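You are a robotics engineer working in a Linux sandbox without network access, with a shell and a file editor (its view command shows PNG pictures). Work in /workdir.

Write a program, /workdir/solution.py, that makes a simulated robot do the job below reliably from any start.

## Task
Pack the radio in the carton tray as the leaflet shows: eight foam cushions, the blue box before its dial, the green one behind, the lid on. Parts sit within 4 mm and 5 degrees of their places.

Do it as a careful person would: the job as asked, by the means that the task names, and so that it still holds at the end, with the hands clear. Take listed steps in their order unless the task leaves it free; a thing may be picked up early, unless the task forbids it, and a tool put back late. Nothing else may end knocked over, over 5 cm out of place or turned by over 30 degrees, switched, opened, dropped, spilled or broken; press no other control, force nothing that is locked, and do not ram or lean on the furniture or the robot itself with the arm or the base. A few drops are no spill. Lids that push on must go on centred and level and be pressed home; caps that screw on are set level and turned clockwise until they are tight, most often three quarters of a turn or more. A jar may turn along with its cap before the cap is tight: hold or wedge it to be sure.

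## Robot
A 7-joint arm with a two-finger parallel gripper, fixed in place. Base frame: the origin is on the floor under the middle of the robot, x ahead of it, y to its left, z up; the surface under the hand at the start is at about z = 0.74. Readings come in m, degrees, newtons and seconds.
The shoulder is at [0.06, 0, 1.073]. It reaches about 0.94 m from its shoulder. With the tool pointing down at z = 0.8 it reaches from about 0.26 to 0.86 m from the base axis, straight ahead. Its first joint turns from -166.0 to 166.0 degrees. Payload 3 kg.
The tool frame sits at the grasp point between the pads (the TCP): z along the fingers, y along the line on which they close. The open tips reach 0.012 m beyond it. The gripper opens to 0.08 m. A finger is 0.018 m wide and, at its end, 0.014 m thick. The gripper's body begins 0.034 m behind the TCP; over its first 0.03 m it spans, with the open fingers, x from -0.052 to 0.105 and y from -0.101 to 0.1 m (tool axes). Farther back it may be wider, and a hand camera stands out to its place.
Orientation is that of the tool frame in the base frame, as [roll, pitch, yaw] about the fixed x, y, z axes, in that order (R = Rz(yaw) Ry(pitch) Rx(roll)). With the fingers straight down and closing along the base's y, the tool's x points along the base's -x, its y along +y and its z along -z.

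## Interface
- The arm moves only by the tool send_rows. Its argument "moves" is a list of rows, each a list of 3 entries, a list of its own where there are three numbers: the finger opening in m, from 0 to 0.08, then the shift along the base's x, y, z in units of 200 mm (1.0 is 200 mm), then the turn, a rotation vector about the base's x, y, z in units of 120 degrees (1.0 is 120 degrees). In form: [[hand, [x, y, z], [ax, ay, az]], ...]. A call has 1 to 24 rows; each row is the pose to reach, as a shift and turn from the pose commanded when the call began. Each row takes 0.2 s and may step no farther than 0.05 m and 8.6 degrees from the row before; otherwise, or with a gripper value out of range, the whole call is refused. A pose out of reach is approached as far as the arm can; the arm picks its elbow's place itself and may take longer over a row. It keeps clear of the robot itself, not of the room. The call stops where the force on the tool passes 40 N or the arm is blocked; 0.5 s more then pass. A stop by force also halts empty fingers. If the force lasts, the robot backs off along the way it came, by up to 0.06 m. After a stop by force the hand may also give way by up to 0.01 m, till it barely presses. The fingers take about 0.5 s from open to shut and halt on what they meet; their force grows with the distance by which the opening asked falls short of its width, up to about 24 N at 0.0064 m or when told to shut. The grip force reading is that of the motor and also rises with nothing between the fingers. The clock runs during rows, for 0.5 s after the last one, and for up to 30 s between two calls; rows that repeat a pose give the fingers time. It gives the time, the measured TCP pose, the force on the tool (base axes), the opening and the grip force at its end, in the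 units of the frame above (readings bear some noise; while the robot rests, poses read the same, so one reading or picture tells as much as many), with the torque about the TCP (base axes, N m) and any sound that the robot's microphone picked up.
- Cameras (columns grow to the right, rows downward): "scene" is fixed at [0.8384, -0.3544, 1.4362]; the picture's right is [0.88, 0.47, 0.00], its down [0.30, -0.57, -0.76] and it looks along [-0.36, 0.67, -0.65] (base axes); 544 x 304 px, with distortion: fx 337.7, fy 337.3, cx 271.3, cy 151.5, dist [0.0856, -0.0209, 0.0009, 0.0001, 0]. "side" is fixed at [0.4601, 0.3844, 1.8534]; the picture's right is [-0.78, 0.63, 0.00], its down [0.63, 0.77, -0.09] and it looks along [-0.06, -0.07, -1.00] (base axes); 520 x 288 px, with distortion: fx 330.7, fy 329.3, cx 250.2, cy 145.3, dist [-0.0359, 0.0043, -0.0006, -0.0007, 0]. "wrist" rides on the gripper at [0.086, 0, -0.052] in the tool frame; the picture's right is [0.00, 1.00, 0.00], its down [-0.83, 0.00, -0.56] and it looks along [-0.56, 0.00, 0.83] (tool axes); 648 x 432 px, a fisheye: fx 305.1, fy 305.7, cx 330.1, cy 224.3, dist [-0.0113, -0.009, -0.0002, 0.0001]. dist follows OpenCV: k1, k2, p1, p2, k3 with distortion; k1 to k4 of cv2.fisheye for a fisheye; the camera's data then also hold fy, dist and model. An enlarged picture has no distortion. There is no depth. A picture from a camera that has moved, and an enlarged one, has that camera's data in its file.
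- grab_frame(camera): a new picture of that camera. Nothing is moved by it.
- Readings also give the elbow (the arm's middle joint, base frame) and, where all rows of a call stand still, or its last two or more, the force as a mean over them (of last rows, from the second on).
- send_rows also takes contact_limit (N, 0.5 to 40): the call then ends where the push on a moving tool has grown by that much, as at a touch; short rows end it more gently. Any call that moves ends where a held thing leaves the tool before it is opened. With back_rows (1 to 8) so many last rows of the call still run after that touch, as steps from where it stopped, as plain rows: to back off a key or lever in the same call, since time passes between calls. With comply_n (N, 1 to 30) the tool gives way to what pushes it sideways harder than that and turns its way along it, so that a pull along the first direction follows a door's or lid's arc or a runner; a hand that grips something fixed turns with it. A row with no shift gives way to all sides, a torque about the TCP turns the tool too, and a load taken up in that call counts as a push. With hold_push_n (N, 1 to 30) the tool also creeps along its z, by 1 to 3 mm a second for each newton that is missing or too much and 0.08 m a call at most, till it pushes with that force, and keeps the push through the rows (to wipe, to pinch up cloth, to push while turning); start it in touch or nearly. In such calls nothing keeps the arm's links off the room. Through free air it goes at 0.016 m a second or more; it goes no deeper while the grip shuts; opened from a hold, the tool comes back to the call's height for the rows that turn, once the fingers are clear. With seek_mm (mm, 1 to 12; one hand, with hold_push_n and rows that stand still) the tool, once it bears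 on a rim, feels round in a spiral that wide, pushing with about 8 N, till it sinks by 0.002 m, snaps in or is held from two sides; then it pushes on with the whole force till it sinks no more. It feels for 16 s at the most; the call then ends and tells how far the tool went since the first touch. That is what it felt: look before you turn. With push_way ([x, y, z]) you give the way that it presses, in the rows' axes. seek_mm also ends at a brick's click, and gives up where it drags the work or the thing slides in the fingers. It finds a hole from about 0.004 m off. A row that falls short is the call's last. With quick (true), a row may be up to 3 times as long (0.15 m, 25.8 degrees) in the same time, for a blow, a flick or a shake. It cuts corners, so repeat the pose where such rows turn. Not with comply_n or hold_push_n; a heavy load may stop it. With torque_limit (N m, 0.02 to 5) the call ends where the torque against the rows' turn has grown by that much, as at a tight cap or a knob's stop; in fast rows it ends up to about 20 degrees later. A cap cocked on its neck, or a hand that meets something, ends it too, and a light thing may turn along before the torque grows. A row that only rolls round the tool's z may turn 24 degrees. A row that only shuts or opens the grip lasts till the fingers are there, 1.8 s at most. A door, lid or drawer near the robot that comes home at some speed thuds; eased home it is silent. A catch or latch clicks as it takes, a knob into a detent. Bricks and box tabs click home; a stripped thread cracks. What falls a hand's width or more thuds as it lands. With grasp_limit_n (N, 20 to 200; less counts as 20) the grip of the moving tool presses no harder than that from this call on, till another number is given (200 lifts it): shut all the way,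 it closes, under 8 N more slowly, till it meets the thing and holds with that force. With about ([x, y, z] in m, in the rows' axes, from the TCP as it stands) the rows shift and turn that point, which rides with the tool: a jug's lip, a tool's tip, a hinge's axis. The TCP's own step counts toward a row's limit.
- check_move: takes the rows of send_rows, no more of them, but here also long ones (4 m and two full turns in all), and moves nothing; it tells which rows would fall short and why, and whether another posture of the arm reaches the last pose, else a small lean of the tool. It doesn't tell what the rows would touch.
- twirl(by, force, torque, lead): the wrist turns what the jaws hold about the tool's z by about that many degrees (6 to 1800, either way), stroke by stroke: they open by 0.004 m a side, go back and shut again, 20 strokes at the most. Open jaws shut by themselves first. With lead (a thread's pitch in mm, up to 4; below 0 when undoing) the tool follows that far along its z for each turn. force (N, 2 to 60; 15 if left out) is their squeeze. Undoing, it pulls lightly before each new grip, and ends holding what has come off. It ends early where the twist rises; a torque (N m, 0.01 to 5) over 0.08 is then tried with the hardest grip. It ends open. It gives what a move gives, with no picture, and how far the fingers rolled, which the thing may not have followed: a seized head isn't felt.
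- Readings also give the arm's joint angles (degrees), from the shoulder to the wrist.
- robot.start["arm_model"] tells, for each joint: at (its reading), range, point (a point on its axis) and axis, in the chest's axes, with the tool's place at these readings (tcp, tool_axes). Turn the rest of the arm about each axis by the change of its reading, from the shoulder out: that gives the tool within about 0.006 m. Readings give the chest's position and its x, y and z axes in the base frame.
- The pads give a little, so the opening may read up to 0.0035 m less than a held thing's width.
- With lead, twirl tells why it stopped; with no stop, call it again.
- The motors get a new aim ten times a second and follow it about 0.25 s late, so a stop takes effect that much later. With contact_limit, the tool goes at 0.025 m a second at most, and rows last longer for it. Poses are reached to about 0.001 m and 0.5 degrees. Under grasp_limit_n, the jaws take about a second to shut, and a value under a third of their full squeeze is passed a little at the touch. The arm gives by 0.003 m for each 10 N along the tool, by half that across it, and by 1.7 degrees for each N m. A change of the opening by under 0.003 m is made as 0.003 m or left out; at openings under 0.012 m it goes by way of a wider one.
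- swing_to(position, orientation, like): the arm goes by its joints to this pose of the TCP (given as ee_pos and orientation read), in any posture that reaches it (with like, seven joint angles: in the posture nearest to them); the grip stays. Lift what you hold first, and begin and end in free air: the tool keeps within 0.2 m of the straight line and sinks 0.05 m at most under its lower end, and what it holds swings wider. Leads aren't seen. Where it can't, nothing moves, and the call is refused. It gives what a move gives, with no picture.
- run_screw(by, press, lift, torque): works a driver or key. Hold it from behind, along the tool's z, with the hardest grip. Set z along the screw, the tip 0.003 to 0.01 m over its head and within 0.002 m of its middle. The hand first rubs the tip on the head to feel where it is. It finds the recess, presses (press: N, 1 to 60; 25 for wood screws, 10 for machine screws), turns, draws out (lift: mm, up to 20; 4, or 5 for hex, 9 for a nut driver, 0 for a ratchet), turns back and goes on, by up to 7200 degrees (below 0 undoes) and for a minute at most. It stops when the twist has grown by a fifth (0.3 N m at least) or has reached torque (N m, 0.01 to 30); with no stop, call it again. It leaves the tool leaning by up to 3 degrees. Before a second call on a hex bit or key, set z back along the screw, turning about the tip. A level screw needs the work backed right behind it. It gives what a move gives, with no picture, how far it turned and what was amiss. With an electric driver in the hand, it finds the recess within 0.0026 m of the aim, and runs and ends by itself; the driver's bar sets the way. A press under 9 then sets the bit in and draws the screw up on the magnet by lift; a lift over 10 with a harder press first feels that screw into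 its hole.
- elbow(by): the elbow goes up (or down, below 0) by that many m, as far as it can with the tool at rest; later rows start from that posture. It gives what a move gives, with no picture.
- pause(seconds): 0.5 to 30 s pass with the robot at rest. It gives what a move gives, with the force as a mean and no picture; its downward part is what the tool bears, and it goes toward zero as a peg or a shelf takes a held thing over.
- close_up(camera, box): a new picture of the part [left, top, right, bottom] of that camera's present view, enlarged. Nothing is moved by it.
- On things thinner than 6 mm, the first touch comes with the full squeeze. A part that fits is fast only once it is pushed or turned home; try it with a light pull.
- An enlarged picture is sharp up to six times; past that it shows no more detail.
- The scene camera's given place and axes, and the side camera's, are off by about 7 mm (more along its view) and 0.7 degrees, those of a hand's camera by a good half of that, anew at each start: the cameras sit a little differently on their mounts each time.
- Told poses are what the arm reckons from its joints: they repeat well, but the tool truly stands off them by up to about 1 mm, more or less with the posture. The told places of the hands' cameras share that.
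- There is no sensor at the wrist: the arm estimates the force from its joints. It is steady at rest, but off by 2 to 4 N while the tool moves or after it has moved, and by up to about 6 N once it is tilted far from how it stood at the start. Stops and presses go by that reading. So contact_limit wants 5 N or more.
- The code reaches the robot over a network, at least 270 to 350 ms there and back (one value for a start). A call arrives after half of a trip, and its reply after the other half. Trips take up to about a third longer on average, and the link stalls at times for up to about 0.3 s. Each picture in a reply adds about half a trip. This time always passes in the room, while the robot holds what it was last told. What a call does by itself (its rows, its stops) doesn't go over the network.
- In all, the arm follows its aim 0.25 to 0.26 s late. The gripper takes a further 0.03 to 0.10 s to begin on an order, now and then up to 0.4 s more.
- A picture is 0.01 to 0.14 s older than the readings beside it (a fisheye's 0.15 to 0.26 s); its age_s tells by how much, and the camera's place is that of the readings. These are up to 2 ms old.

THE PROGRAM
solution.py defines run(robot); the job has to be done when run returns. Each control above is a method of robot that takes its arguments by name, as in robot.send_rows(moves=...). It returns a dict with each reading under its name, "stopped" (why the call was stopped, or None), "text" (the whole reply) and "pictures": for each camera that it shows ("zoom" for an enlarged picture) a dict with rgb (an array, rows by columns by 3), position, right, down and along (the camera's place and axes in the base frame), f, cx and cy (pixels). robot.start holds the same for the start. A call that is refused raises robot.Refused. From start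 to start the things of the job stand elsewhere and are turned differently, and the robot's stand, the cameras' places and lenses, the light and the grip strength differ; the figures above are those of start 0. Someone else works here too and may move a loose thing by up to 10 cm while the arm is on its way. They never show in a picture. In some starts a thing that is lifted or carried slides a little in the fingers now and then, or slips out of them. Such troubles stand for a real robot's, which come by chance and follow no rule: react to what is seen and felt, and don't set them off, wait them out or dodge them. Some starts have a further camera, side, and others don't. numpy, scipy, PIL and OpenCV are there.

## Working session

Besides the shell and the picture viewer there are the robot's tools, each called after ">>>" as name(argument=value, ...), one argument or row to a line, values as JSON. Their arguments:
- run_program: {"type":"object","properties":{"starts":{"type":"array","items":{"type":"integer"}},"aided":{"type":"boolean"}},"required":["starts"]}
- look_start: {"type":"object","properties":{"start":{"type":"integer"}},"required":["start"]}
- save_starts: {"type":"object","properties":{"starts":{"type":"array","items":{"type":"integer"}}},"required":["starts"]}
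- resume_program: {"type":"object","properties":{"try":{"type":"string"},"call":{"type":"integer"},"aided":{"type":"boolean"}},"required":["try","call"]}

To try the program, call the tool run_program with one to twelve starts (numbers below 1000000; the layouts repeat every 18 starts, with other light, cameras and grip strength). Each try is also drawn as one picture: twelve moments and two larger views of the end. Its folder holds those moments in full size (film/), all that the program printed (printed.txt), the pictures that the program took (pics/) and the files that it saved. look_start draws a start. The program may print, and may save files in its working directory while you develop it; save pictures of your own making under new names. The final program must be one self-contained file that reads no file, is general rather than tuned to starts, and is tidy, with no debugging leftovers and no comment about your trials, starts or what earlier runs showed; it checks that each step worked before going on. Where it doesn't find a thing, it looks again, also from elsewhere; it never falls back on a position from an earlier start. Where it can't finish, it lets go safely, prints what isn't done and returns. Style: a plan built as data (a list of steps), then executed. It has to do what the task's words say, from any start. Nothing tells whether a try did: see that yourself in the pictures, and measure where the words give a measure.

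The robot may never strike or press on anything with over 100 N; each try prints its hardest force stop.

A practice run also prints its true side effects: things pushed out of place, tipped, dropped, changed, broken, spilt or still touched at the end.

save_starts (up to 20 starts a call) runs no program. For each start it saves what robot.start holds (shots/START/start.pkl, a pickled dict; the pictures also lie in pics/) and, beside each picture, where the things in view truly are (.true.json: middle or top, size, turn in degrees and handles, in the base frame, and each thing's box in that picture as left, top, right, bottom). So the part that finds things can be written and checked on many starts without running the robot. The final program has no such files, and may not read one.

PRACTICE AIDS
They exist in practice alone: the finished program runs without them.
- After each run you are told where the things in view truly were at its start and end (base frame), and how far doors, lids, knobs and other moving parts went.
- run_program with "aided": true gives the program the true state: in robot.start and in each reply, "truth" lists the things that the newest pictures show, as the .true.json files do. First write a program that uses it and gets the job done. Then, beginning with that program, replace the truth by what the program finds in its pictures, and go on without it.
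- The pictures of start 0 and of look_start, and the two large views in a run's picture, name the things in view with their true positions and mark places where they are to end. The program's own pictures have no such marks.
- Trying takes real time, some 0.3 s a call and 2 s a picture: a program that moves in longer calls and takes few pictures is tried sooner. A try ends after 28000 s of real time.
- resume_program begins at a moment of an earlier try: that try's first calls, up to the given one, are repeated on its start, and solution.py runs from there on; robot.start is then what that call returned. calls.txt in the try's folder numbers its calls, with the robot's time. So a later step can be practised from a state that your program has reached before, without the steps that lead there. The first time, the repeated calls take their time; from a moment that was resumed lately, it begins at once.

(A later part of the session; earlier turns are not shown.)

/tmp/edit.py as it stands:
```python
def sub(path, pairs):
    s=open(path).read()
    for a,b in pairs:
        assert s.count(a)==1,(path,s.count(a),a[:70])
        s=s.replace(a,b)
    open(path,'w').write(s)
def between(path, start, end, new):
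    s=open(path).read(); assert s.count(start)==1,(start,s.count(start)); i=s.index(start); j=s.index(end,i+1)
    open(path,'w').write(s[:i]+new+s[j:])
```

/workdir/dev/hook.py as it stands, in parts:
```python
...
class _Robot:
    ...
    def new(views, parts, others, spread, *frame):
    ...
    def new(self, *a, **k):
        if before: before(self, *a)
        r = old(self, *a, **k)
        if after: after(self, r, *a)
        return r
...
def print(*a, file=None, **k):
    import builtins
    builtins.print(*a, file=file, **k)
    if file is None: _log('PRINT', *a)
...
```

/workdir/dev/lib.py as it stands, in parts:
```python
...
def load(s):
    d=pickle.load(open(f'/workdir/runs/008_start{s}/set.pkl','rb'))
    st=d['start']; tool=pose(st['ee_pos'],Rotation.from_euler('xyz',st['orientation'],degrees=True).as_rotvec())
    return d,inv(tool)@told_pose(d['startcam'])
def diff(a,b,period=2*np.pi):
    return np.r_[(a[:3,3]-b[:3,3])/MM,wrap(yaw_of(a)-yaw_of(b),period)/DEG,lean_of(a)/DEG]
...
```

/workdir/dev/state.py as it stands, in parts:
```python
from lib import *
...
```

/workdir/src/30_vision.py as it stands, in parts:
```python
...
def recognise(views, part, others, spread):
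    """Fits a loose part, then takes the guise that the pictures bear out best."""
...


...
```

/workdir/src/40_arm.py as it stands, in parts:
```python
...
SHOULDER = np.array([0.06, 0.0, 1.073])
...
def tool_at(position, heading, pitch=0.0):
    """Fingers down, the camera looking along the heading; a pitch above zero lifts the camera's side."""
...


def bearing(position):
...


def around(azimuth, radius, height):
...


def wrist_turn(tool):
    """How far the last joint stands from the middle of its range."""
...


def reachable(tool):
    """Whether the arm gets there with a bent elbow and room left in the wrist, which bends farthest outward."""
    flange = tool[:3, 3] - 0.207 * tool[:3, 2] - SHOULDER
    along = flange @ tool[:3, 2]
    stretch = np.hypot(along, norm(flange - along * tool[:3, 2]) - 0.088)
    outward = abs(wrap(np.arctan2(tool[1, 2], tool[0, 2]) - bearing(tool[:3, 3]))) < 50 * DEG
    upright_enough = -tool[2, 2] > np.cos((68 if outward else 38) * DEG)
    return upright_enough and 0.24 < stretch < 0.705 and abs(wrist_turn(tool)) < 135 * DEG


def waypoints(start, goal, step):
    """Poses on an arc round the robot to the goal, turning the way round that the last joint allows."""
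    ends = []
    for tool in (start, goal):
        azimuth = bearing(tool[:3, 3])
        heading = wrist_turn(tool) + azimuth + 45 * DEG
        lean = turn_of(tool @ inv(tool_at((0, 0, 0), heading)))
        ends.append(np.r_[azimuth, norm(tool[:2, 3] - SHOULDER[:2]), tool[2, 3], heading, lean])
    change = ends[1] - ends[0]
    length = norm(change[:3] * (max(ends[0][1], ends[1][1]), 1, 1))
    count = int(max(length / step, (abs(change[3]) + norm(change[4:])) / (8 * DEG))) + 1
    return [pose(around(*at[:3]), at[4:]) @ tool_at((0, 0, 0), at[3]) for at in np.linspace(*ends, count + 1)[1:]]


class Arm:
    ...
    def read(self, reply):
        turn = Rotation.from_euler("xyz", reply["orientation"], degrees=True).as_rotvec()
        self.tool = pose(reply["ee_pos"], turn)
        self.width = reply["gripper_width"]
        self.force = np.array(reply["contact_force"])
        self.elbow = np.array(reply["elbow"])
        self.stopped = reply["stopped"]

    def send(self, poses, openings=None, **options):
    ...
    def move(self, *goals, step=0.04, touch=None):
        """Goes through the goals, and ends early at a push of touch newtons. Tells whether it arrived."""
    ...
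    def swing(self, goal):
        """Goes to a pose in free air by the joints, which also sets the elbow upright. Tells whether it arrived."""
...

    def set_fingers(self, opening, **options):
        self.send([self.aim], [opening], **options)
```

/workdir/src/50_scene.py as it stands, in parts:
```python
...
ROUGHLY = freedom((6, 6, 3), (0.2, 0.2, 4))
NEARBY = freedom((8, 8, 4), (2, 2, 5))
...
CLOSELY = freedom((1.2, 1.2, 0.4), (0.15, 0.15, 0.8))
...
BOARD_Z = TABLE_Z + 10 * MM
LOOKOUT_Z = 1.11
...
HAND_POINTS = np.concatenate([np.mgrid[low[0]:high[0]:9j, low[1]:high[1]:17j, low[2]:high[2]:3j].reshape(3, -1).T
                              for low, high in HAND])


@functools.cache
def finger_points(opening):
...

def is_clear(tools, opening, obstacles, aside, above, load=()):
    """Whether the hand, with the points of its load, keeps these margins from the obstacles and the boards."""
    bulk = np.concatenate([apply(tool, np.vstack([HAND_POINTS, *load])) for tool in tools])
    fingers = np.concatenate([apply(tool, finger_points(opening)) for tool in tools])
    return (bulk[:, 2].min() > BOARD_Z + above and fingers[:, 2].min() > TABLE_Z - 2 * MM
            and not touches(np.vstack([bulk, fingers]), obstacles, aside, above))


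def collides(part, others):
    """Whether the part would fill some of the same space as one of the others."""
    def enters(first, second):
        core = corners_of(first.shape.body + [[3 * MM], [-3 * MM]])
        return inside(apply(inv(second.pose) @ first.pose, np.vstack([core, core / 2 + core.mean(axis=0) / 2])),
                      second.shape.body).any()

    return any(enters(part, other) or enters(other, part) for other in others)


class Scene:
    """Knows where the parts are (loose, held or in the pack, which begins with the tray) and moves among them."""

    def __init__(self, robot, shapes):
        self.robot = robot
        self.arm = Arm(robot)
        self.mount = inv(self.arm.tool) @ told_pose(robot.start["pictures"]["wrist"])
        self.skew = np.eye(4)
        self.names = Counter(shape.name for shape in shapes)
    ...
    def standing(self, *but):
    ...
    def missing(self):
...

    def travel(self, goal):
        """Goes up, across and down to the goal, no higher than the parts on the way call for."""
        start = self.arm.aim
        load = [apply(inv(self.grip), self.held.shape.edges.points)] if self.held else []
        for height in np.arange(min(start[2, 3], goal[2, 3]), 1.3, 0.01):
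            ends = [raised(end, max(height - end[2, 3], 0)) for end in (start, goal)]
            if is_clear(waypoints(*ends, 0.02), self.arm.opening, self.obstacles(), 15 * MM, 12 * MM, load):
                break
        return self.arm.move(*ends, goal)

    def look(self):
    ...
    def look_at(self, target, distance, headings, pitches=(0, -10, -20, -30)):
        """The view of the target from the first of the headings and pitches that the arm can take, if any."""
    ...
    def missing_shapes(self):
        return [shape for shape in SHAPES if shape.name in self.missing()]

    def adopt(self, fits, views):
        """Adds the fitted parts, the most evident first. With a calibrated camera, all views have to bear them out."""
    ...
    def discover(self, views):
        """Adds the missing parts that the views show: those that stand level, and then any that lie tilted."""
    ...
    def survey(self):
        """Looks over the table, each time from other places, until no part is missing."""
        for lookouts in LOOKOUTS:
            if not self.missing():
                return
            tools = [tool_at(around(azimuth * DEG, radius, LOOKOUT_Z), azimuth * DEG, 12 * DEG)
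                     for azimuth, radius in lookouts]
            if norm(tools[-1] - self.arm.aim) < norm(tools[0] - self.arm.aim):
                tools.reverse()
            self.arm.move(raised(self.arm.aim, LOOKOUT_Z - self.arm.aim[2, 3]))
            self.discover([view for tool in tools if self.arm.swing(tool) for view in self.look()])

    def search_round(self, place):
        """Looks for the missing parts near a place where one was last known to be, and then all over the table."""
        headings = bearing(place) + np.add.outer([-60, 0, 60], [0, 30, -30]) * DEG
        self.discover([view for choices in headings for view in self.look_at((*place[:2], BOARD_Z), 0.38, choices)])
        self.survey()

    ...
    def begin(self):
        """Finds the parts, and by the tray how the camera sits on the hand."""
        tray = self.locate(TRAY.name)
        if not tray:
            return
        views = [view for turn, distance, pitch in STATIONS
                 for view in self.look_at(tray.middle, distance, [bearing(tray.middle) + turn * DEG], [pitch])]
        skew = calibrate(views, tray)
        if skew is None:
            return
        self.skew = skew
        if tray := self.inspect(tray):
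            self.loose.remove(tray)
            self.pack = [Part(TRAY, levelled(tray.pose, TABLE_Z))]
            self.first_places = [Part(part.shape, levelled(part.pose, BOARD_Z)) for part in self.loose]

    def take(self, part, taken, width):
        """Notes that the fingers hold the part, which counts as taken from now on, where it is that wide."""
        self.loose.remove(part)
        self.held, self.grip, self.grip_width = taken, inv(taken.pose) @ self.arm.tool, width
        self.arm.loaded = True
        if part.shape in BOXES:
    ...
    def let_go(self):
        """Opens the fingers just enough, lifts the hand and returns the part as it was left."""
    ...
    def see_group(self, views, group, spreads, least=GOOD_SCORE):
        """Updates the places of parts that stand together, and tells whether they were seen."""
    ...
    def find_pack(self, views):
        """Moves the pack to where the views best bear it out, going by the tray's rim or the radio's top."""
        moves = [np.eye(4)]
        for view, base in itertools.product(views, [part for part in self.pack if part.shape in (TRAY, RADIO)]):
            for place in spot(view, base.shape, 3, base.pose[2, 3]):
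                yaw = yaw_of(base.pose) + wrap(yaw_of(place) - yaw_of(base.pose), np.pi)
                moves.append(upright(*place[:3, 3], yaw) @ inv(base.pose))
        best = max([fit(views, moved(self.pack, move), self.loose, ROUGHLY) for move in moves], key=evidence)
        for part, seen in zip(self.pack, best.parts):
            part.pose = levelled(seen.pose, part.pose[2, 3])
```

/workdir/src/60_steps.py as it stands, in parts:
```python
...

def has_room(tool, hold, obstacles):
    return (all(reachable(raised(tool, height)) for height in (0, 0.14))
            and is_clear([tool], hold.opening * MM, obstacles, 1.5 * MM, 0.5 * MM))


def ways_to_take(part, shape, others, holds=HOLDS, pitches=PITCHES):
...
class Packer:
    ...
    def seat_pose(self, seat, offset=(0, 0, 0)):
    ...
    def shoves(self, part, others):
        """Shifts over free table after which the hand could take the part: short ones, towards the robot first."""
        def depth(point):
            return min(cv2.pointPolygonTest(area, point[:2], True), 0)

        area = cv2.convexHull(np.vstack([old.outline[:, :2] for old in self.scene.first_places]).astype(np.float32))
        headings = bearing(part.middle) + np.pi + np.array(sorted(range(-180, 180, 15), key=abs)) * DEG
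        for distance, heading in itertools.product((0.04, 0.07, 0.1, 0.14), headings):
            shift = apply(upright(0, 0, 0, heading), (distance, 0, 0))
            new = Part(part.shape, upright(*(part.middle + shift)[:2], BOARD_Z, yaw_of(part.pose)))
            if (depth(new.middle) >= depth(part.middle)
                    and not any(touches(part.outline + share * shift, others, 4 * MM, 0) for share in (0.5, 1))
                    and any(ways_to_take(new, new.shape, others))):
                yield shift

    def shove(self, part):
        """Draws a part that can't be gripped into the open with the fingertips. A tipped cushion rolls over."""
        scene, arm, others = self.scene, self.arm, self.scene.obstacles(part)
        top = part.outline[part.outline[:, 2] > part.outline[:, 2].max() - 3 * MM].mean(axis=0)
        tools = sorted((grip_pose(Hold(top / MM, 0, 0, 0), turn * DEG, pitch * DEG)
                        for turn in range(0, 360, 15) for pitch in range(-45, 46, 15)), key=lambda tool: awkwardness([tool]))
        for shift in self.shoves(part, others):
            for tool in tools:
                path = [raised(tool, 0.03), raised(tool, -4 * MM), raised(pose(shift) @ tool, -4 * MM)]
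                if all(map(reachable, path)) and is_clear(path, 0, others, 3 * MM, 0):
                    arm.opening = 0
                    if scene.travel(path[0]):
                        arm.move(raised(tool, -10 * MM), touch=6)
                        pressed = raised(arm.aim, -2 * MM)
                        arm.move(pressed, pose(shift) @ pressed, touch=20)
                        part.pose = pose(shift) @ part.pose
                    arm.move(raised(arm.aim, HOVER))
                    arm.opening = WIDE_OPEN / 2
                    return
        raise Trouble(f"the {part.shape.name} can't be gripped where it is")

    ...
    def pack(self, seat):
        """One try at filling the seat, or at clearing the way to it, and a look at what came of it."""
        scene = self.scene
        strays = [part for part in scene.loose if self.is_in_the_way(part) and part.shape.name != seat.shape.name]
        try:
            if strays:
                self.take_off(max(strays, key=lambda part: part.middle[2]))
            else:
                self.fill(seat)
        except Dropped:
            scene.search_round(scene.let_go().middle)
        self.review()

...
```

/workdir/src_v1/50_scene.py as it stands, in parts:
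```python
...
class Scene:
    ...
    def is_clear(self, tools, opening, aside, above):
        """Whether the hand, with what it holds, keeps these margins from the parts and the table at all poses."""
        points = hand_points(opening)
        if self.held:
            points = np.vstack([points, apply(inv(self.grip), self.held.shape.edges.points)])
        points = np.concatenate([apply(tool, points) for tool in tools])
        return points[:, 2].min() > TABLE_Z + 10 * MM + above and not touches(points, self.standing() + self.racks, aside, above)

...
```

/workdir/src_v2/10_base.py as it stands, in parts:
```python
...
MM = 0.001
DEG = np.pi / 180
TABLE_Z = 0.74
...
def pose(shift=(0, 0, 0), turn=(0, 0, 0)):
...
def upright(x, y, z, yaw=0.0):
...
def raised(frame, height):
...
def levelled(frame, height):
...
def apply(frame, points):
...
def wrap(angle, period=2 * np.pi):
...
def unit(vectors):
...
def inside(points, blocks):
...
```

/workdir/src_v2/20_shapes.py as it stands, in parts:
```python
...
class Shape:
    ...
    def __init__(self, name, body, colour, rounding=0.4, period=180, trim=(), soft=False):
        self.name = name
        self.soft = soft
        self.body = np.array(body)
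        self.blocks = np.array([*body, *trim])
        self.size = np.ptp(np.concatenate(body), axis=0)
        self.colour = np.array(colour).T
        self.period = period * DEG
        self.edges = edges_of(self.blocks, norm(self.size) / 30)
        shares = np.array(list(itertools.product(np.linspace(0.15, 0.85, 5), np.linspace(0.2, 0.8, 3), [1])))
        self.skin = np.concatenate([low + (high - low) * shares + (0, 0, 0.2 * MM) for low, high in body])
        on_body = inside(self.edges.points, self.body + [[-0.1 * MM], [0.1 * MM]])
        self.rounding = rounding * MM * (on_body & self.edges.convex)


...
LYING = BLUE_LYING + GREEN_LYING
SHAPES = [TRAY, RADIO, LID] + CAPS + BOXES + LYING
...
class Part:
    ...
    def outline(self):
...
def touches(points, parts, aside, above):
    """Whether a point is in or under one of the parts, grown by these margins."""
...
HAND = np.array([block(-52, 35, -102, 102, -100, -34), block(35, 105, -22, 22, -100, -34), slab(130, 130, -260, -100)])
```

```bash
cd /workdir && cat > /tmp/e3.py <<'E'
exec(open('/tmp/edit.py').read())
H,V,A,S,T='src/20_shapes.py','src/30_vision.py','src/40_arm.py','src/50_scene.py','src/60_steps.py'
between(A,'def reachable(','def waypoints(','''def wrist_of(tool):
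    """The wrist's place, and the directions of the forearm and of the link after it, with the elbow upright."""
    along = tool[:3, 2]
    flange = tool[:3, 3] - SHOULDER - 0.207 * along
    forearm = unit(flange * (1, 1, 0))
    for _ in range(3):
        link = unit(forearm - (forearm @ along) * along)
        wrist = flange - 0.088 * link
        bend = np.arccos(min((wrist @ wrist + 0.393 ** 2 - 0.327 ** 2) / (2 * 0.393 * norm(wrist)), 1))
        slope = np.arcsin(unit(wrist)[2]) - bend - 12 * DEG
        forearm = np.r_[unit(wrist[:2]) * np.cos(slope), np.sin(slope)]
    return SHOULDER + wrist, forearm, link


def reachable(tool):
    """Whether the arm gets there with a bent elbow, a wrist that bends the usual way and room left in the last joint."""
    wrist, forearm, link = wrist_of(tool)
    outward = around(bearing(wrist), 1, 0) - around(0, 0, 0)
    last_joint = wrap(np.arctan2(-link @ tool[:3, 1], -link @ tool[:3, 0]) - 45 * DEG)
    return (0.28 < norm(wrist - SHOULDER) < 0.705 and forearm @ tool[:3, 2] < np.cos(10 * DEG)
            and link @ outward > 0.1 and abs(last_joint) < 135 * DEG and -tool[2, 2] > np.cos(63 * DEG))


''')
sub(A,[('''        self.elbow = np.array(reply["elbow"])
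''','''        self.elbow = np.array(reply["elbow"])
        self.twisted = abs(reply["joint angles"][2]) > 75
'''),
('''    def set_fingers(''','''    def wipe(self, shift, push):
        """Draws the tool along by the shift while it keeps pushing downwards with that many newtons."""
        poses = [pose(share * shift) @ self.aim for share in np.r_[0, 0, 0, np.linspace(0, 1, 21)]]
        self.send(poses, hold_push_n=push, push_way=[0, 0, -1])
        self.aim, self.agreed = self.tool.copy(), 0

    def set_fingers('''),
])
sub(H,[('''        on_body = inside(''','''        shares = np.array(list(itertools.product((0.15, 0.5, 0.85), repeat=3)))
        self.core = np.concatenate([low + (high - low) * shares for low, high in body])
        on_body = inside(''')])
between(S,'def is_clear(','class Scene:','''def is_clear(tools, opening, obstacles, aside, above, load=()):
    """Whether the hand, with the points of its load, keeps these margins from the obstacles and the boards."""
    bulk = np.vstack([points for tool in tools
                      for points in (apply(tool, np.vstack([HAND_POINTS, *load])), wrist_of(tool)[0] + WRIST_POINTS)])
    fingers = np.vstack([apply(tool, finger_points(opening)) for tool in tools])
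    return (bulk[:, 2].min() > BOARD_Z + above and fingers[:, 2].min() > TABLE_Z - 2 * MM
            and not touches(np.vstack([bulk, fingers]), obstacles, aside, above))


def collides(part, others):
    """Whether the part would fill some of the same space as one of the others."""
    def enters(first, second):
        points = apply(inv(second.pose) @ first.pose, first.shape.core)
        return inside(points, second.shape.body + [[3 * MM], [-3 * MM]]).any()

    return any(enters(part, other) or enters(other, part) for other in others)


''')
sub(S,[('''                              for low, high in HAND])
''','''                              for low, high in HAND])
WRIST_POINTS = 0.065 * unit(np.array(list(itertools.product((-1, 0, 1), (-1, 0, 1), (-1, 0)))))
'''),
('''        start = self.arm.aim
        load''','''        if self.arm.twisted and not self.held:
            self.go_high(tool_at(around(bearing(goal[:3, 3]), 0.55, LOOKOUT_Z), bearing(goal[:3, 3])))
        start = self.arm.aim
        load'''),
('''        return self.arm.move(*ends, goal)
''','''        if self.held:
            return self.arm.move(*ends) and self.arm.move(goal, touch=12)
        return self.arm.move(*ends, goal)
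'''),
('''    def travel(self''','''    def go_high(self, goal):
        """Rises clear of everything and swings to a pose up there, which also untwists the arm."""
        if self.arm.aim[2, 3] < LOOKOUT_Z - 0.02:
            self.arm.move(raised(self.arm.aim, LOOKOUT_Z - self.arm.aim[2, 3]))
        return self.arm.swing(goal)

    def travel(self'''),
('''            self.arm.move(raised(self.arm.aim, LOOKOUT_Z - self.arm.aim[2, 3]))
            self.discover([view for tool in tools if self.arm.swing(tool) for view in self.look()])''','''            self.discover([view for tool in tools if self.go_high(tool) for view in self.look()])'''),
('''        return [shape for shape in SHAPES if shape.name in self.missing()]''','''        """What the missing parts can look like; at the start, nothing has fallen over yet."""
        return [shape for shape in SHAPES if shape.name in self.missing() and (self.pack or shape not in LYING)]'''),
('''    def search_round(self, place):
        """Looks for the missing parts near a place where one was last known to be, and then all over the table."""
        headings = bearing(place) + np.add.outer([-60, 0, 60], [0, 30, -30]) * DEG
        self.discover([view for choices in headings for view in self.look_at((*place[:2], BOARD_Z), 0.38, choices)])
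''','''    def search_round(self, place, guesses=()):
        """Looks for the missing parts near a place where one was last known to be, and then all over the table."""
        headings = bearing(place) + np.add.outer([-60, 0, 60], [0, 30, -30]) * DEG
        views = [view for choices in headings for view in self.look_at((*place[:2], BOARD_Z), 0.38, choices)]
        if self.pack:
            self.see_group(views, self.pack, (CLOSELY, ROUGHLY))
        self.adopt([recognise(views, guess, self.standing(), NEARBY) for guess in guesses], views)
        self.discover(views)
'''),
('''                moves.append(upright(*place[:3, 3], yaw) @ inv(base.pose))
''','''                if norm(place[:3, 3] - base.pose[:3, 3]) < 0.15:
                    moves.append(upright(*place[:3, 3], yaw) @ inv(base.pose))
'''),
('''            self.first_places = [Part(part.shape, levelled(part.pose, BOARD_Z)) for part in self.loose]
''','''            self.first_places = [Part(part.shape, levelled(part.pose, BOARD_Z)) for part in self.loose]

    def beyond(self, point):
        """How far the point lies outside the stretch of table on which the parts stood at the start."""
        outlines = np.vstack([part.outline[:, :2] for part in self.first_places + self.pack])
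        return max(-cv2.pointPolygonTest(cv2.convexHull(outlines.astype(np.float32)), point[:2], True), 0)
'''),
])
sub(T,[('''        def depth(point):
            return min(cv2.pointPolygonTest(area, point[:2], True), 0)

        area = cv2.convexHull(np.vstack([old.outline[:, :2] for old in self.scene.first_places]).astype(np.float32))
''',''),
('''depth(new.middle) >= depth(part.middle)''','''self.scene.beyond(new.middle) <= self.scene.beyond(part.middle)'''),
('''                        pressed = raised(arm.aim, -2 * MM)
                        arm.move(pressed, pose(shift) @ pressed, touch=20)
''','''                        arm.wipe(shift, push=7)
'''),
('''            scene.search_round(scene.let_go().middle)
''','''            scene.search_round(scene.let_go().middle, [Part(seat.shape, self.seat_pose(seat))])
'''),
('''def has_room(tool, hold, obstacles):
    return (all(reachable(raised(tool, height)) for height in (0, 0.14))
''','''def has_room(tool, hold, obstacles):
    """Whether the hand can come down there; it doesn't lean far out beyond the parts, where other things stand."""
    overhang = np.diff(norm(apply(tool, [(0, 0, 0), (0, 0, -1)])[:, :2] - SHOULDER[:2], axis=1))
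    return (all(reachable(raised(tool, height)) for height in (0, 0.14)) and overhang < 0.6
'''),
])
sub(T,[('''    overhang = np.diff(norm(apply(tool, [(0, 0, 0), (0, 0, -1)])[:, :2] - SHOULDER[:2], axis=1))
    return (all(reachable(raised(tool, height)) for height in (0, 0.14)) and overhang < 0.6
''','''    overhang = -tool[:2, 2] @ unit(tool[:2, 3] - SHOULDER[:2])
    return (overhang < 0.6 and all(reachable(raised(tool, height)) for height in (0, 0.14))
''')])
E
python /tmp/e3.py && cat > dev/t12.py <<'E'
from state import *
for s in (0,2,7,15):
    st=pickle.load(open(f'/workdir/shots/{s}/start.pkl','rb'))
    tool=pose(st['ee_pos'],Rotation.from_euler('xyz',st['orientation'],degrees=True).as_rotvec())
    w,f,l=wrist_of(tool); print(st['joint angles'], np.arccos(f@tool[:3,2])/DEG, wrap(np.arctan2(-l@tool[:3,1],-l@tool[:3,0])-45*DEG)/DEG, wrist_turn(tool)/DEG)
for r in (0.45,0.55,0.65,0.75,0.85):
    print(r,[ (h,[p for p in range(-60,61,5) if all(reachable(raised(tool_at((r+0.06,0,0.8),h*DEG,p*DEG),z)) for z in (0,0.14))][::1]) and (h,(lambda L:(L[0],L[-1]) if L else None)([p for p in range(-60,61,5) if all(reachable(raised(tool_at((r+0.06,0,0.8),h*DEG,p*DEG),z)) for z in (0,0.14))])) for h in (-80,-45,0,45,90,135,170)])
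E
python dev/t12.py
```

```text
[47.7, -7.4, 0.0, 130.2, 0.0, 57.4, 47.7] 57.4028606343719 -92.77339366085386 -92.71155424956665
[8.8, -15.9, -25.3, 141.7, -8.4, 53.2, -10.6] 52.795498976523 -27.983707239802897 -27.953273050641283
[0.2, -14.5, -13.6, 133.8, -3.9, 60.5, -11.1] 60.4961255588174 -30.86580197300213 -30.844303396455715
[-0.2, -17.0, -1.2, 146.3, -0.5, 50.7, -1.1] 50.78645291499982 -43.535107562685674 -43.535107562685674
0.45 [(-80, (0, 60)), (-45, (-15, 60)), (0, (0, 60)), (45, (-30, 60)), (90, (-60, 60)), (135, (-60, 30)), (170, (-60, 20))]
0.55 [(-80, (0, 60)), (-45, (-20, 60)), (0, (-10, 60)), (45, (-50, 60)), (90, (-60, 60)), (135, (-60, 50)), (170, (-60, 10))]
0.65 [(-80, (-5, 60)), (-45, (-25, 45)), (0, (-40, 35)), (45, (-60, 45)), (90, (-60, 60)), (135, (-45, 60)), (170, (-35, 15))]
0.75 [(-80, (-10, 35)), (-45, (-30, 10)), (0, (-25, 10)), (45, (-60, 10)), (90, (-55, 55)), (135, (-10, 60)), (170, (-10, 45))]
0.85 [(-80, None), (-45, (-45, -35)), (0, (-60, -20)), (45, (-60, -35)), (90, None), (135, (35, 60)), (170, (25, 60))]
```

```bash
cd /workdir; ls; wc -l src/*; cat build.sh; cat src/10_base.py src/20_shapes.py
```

```text
build.sh
dev
pics
runs
shots
solution.py
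src
src_v1
src_v2
start0
v
  107 src/10_base.py
  131 src/20_shapes.py
  329 src/30_vision.py
  140 src/40_arm.py
  266 src/50_scene.py
  403 src/60_steps.py
 1376 total
#!/bin/bash
cd /workdir; cat src/*.py > solution.py
[ "$1" != final ] && cat dev/hook.py >> solution.py
[ -n "$2" ] && cat $2 >> solution.py
python -c "import ast;ast.parse(open('solution.py').read())" && wc -l solution.py
"""Packs the radio in its carton tray: cushions, radio, boxes, cushions, lid.

Every part is found in the wrist camera's pictures by fitting the edges of a block model to it.
Poses are 4 x 4 matrices; lengths are in metres and angles in radians.
"""
import functools
import itertools
from collections import Counter, namedtuple
from dataclasses import dataclass

import cv2
import numpy as np
from numpy.linalg import inv, norm
from scipy.optimize import least_squares
from scipy.spatial.transform import Rotation

MM = 0.001
DEG = np.pi / 180
TABLE_Z = 0.74


class Trouble(Exception):
    """The job can't be finished."""


class Dropped(Exception):
    """The held part has left the fingers."""


# ---------------------------------------------------------------- geometry

def pose(shift=(0, 0, 0), turn=(0, 0, 0)):
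    matrix = np.eye(4)
    matrix[:3, :3] = Rotation.from_rotvec(turn).as_matrix()
    matrix[:3, 3] = shift
    return matrix


def upright(x, y, z, yaw=0.0):
    return pose((x, y, z), (0, 0, yaw))


def raised(frame, height):
    return pose((0, 0, height)) @ frame


def levelled(frame, height):
    return upright(*frame[:2, 3], height, yaw_of(frame))


def motion(frame, change):
    """What a change along the frame's axes (shift, turn and a stretch along y) does in the base frame."""
    return frame @ pose(change[:3], change[3:6]) @ np.diag([1, 1 + change[6], 1, 1]) @ inv(frame)


def apply(frame, points):
    return np.asarray(points) @ frame[:3, :3].T + frame[:3, 3]


def turn_of(frame):
    return Rotation.from_matrix(frame[:3, :3]).as_rotvec()


def yaw_of(frame):
    return np.arctan2(frame[1, 0] - frame[0, 1], frame[0, 0] + frame[1, 1])


def lean_of(frame):
    return np.arccos(min(abs(frame[2, 2]), 1.0))


def wrap(angle, period=2 * np.pi):
    return (angle + period / 2) % period - period / 2


def unit(vectors):
    return vectors / (norm(vectors, axis=-1, keepdims=True) + 1e-12)


def corners_of(blocks):
    return np.array([corner for low, high in blocks for corner in itertools.product(*zip(low, high))])


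def block(x0, x1, y0, y1, z0, z1):
    """The lower and upper corner of a block whose bounds are given in millimetres."""
    return np.sort([[x0, y0, z0], [x1, y1, z1]], axis=0) * MM


def slab(length, width, z0, z1):
    return block(-length / 2, length / 2, -width / 2, width / 2, z0, z1)


def inside(points, blocks):
    points = points[..., None, :]
    return ((points > blocks[:, 0]) & (points < blocks[:, 1])).all(axis=-1).any(axis=-1)


def blocked(points, eye, blocks):
    """Tells for each point whether one of the blocks lies between it and the eye."""
    rays = (eye - points + 1e-9)[:, None]
    first = (blocks[:, 0] - points[:, None]) / rays
    second = (blocks[:, 1] - points[:, None]) / rays
    enter = np.minimum(first, second).max(axis=2)
    leave = np.maximum(first, second).min(axis=2)
    return ((leave > np.maximum(enter, 0)) & (enter < 1)).any(axis=1)


# ---------------------------------------------------------------- the parts

Edges = namedtuple("Edges", "points along first second convex")


def edges_of(blocks, spacing):
    """Points on the edges of joined blocks, with each edge's direction and its two faces' normals."""
    quadrants = np.array(list(itertools.product((-1, 1), repeat=2)))
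    found = []
    for (low, high), axis, corner in itertools.product(blocks, range(3), quadrants):
        axes = np.roll(np.eye(3), -axis, axis=0)
        count = int((high - low)[axis] / min(spacing, norm(high - low) / 8))
        for number in range(count):
            point = low + (high - low) * (0.5 + np.r_[(number + 0.5) / count - 0.5, corner / 2] @ axes)
            solid = inside(point + 0.1 * MM * quadrants @ axes[1:], blocks)
            if solid.sum() in (1, 3):
                convex = solid.sum() == 1
                outward = -quadrants[solid][0] if convex else quadrants[~solid][0]
                found.append((point, axes[0], outward[0] * axes[1], outward[1] * axes[2], convex))
    return Edges(*map(np.array, zip(*found)))


class Shape:
    """A kind of part in one of the ways it can rest: blocks in a frame whose origin is under its middle.

    Its colour is a range of log(red / green) and one of log(blue / green). Its outline from above repeats after
    a turn by its period. Trim is a handle or a label on the body.
    """

    def __init__(self, name, body, colour, rounding=0.4, period=180, trim=(), soft=False):
        self.name = name
        self.soft = soft
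        self.body = np.array(body)
        self.blocks = np.array([*body, *trim])
        self.size = np.ptp(np.concatenate(body), axis=0)
        self.colour = np.array(colour).T
        self.period = period * DEG
        self.edges = edges_of(self.blocks, norm(self.size) / 30)
        shares = np.array(list(itertools.product(np.linspace(0.15, 0.85, 5), np.linspace(0.2, 0.8, 3), [1])))
        self.skin = np.concatenate([low + (high - low) * shares + (0, 0, 0.2 * MM) for low, high in body])
        shares = np.array(list(itertools.product((0.15, 0.5, 0.85), repeat=3)))
        self.core = np.concatenate([low + (high - low) * shares for low, high in body])
        on_body = inside(self.edges.points, self.body + [[-0.1 * MM], [0.1 * MM]])
        self.rounding = rounding * MM * (on_body & self.edges.convex)


def cushion(plate, walls, period):
    body = [slab(56, 56, *plate), block(-28, -10, -28, 28, *walls), block(-10, 28, -28, -10, *walls)]
    return Shape("cushion", body, ((-0.07, 0.07), (-0.1, 0.06)), rounding=1.7, period=period, soft=True)


def box(name, colour):
    """A box that stands, lies flat or lies on its edge. Lying, it has the end with the barcode towards -y."""
    ways = ((slab(76, 15, 0, 120), []),
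            (slab(76, 120, 0, 15), [block(-19, 19, -48, -30, 15, 15.3)]),
            (slab(15, 120, 0, 76), [block(-7.8, 7.8, -48, -30, 19, 57)]))
    return [Shape(name, [body], colour, rounding=1, trim=label, soft=True) for body, label in ways]


def tray_body(length, width, wall, floor, height):
    x, y = length / 2 - wall, width / 2 - wall
    ends = [block(side * x, side * length / 2, -width / 2, width / 2, floor, height) for side in (-1, 1)]
    sides = [block(-x, x, side * y, side * width / 2, floor, height) for side in (-1, 1)]
    return [slab(length, width, 0, floor)] + ends + sides


CARTON = ((0.08, 0.4), (-0.6, -0.17))
TRAY = Shape("tray", tray_body(204, 154, 2.7, 3.7, 33.6), CARTON)
LOW_CAP = cushion((0, 18), (18, 56), period=360)
HIGH_CAP = cushion((38, 56), (0, 38), period=90)
RADIO = Shape("radio", [slab(160, 110, 0, 90)], ((0.35, 1.6), (-0.3, 0.1)), rounding=5, trim=[slab(68, 16, 98, 106.4)])
BLUE_BOX, *BLUE_LYING = box("blue box", ((-1.4, -0.1), (0.15, 1.2)))
GREEN_BOX, *GREEN_LYING = box("green box", ((-1.3, -0.33), (-0.9, -0.14)))
LID = Shape("lid", [slab(207, 157, 0, 26)], CARTON,
            trim=[slab(72, 16.5, 40, 48), *(block(side * 36, side * 44.5, -8, 8, 26, 26.3) for side in (-1, 1))])
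RACK = Shape("rack", [slab(76, 40, 0, 22)], CARTON)
CAPS = [LOW_CAP, HIGH_CAP]
BOXES = [BLUE_BOX, GREEN_BOX]
LYING = BLUE_LYING + GREEN_LYING
SHAPES = [TRAY, RADIO, LID] + CAPS + BOXES + LYING
QUARTER_TURNS = Rotation.create_group("O").as_rotvec()


@dataclass(eq=False)
class Part:
    shape: Shape
    pose: np.ndarray

    @property
    def middle(self):
        return apply(self.pose, (0, 0, self.shape.size[2] / 2))

    @property
    def outline(self):
        return apply(self.pose, self.shape.edges.points)

    def spans(self, points, margin):
        """Which points lie over or under the part, grown by the margin."""
        return (abs(apply(inv(self.pose), points)[..., :2]) < self.shape.size[:2] / 2 + margin).all(axis=-1)


def moved(parts, move):
    return [Part(part.shape, move @ part.pose) for part in parts]


def stances(part, shape):
    """The poses in which that shape fills the same space as the part; a lying box keeps its top."""
    core = apply(part.pose, corners_of(part.shape.body + [[MM], [-MM]]))
    centred = part.pose @ pose((0, 0, part.shape.size[2] / 2))
    poses = [centred @ pose(turn=turn) @ pose((0, 0, -shape.size[2] / 2)) for turn in QUARTER_TURNS]
    if part.shape in LYING and shape in BOXES:
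        poses = [stance for stance in poses if stance[:3, 2] @ part.pose[:3, 1] > 0.5]
    return [stance for stance in poses if inside(apply(inv(stance), core), shape.body).all()]


def touches(points, parts, aside, above):
    """Whether a point is in or under one of the parts, grown by these margins."""
    growth = [(-aside, -aside, -1), (aside, aside, above)]
    return any(inside(apply(inv(part.pose), points), part.shape.blocks + growth).any() for part in parts)


def finger_blocks(opening):
    half = opening / MM / 2
    tips = [block(-9.5, 9.5, side * half, side * (half + 14), -10, 12) for side in (-1, 1)]
    return np.array(tips + [block(-11, 11, side * half, side * (half + 27), -34, -10) for side in (-1, 1)])


# The gripper's body, the camera and the wrist, in the tool's frame.
HAND = np.array([block(-52, 35, -102, 102, -100, -34), block(35, 105, -22, 22, -100, -34), slab(130, 130, -260, -100)])
```

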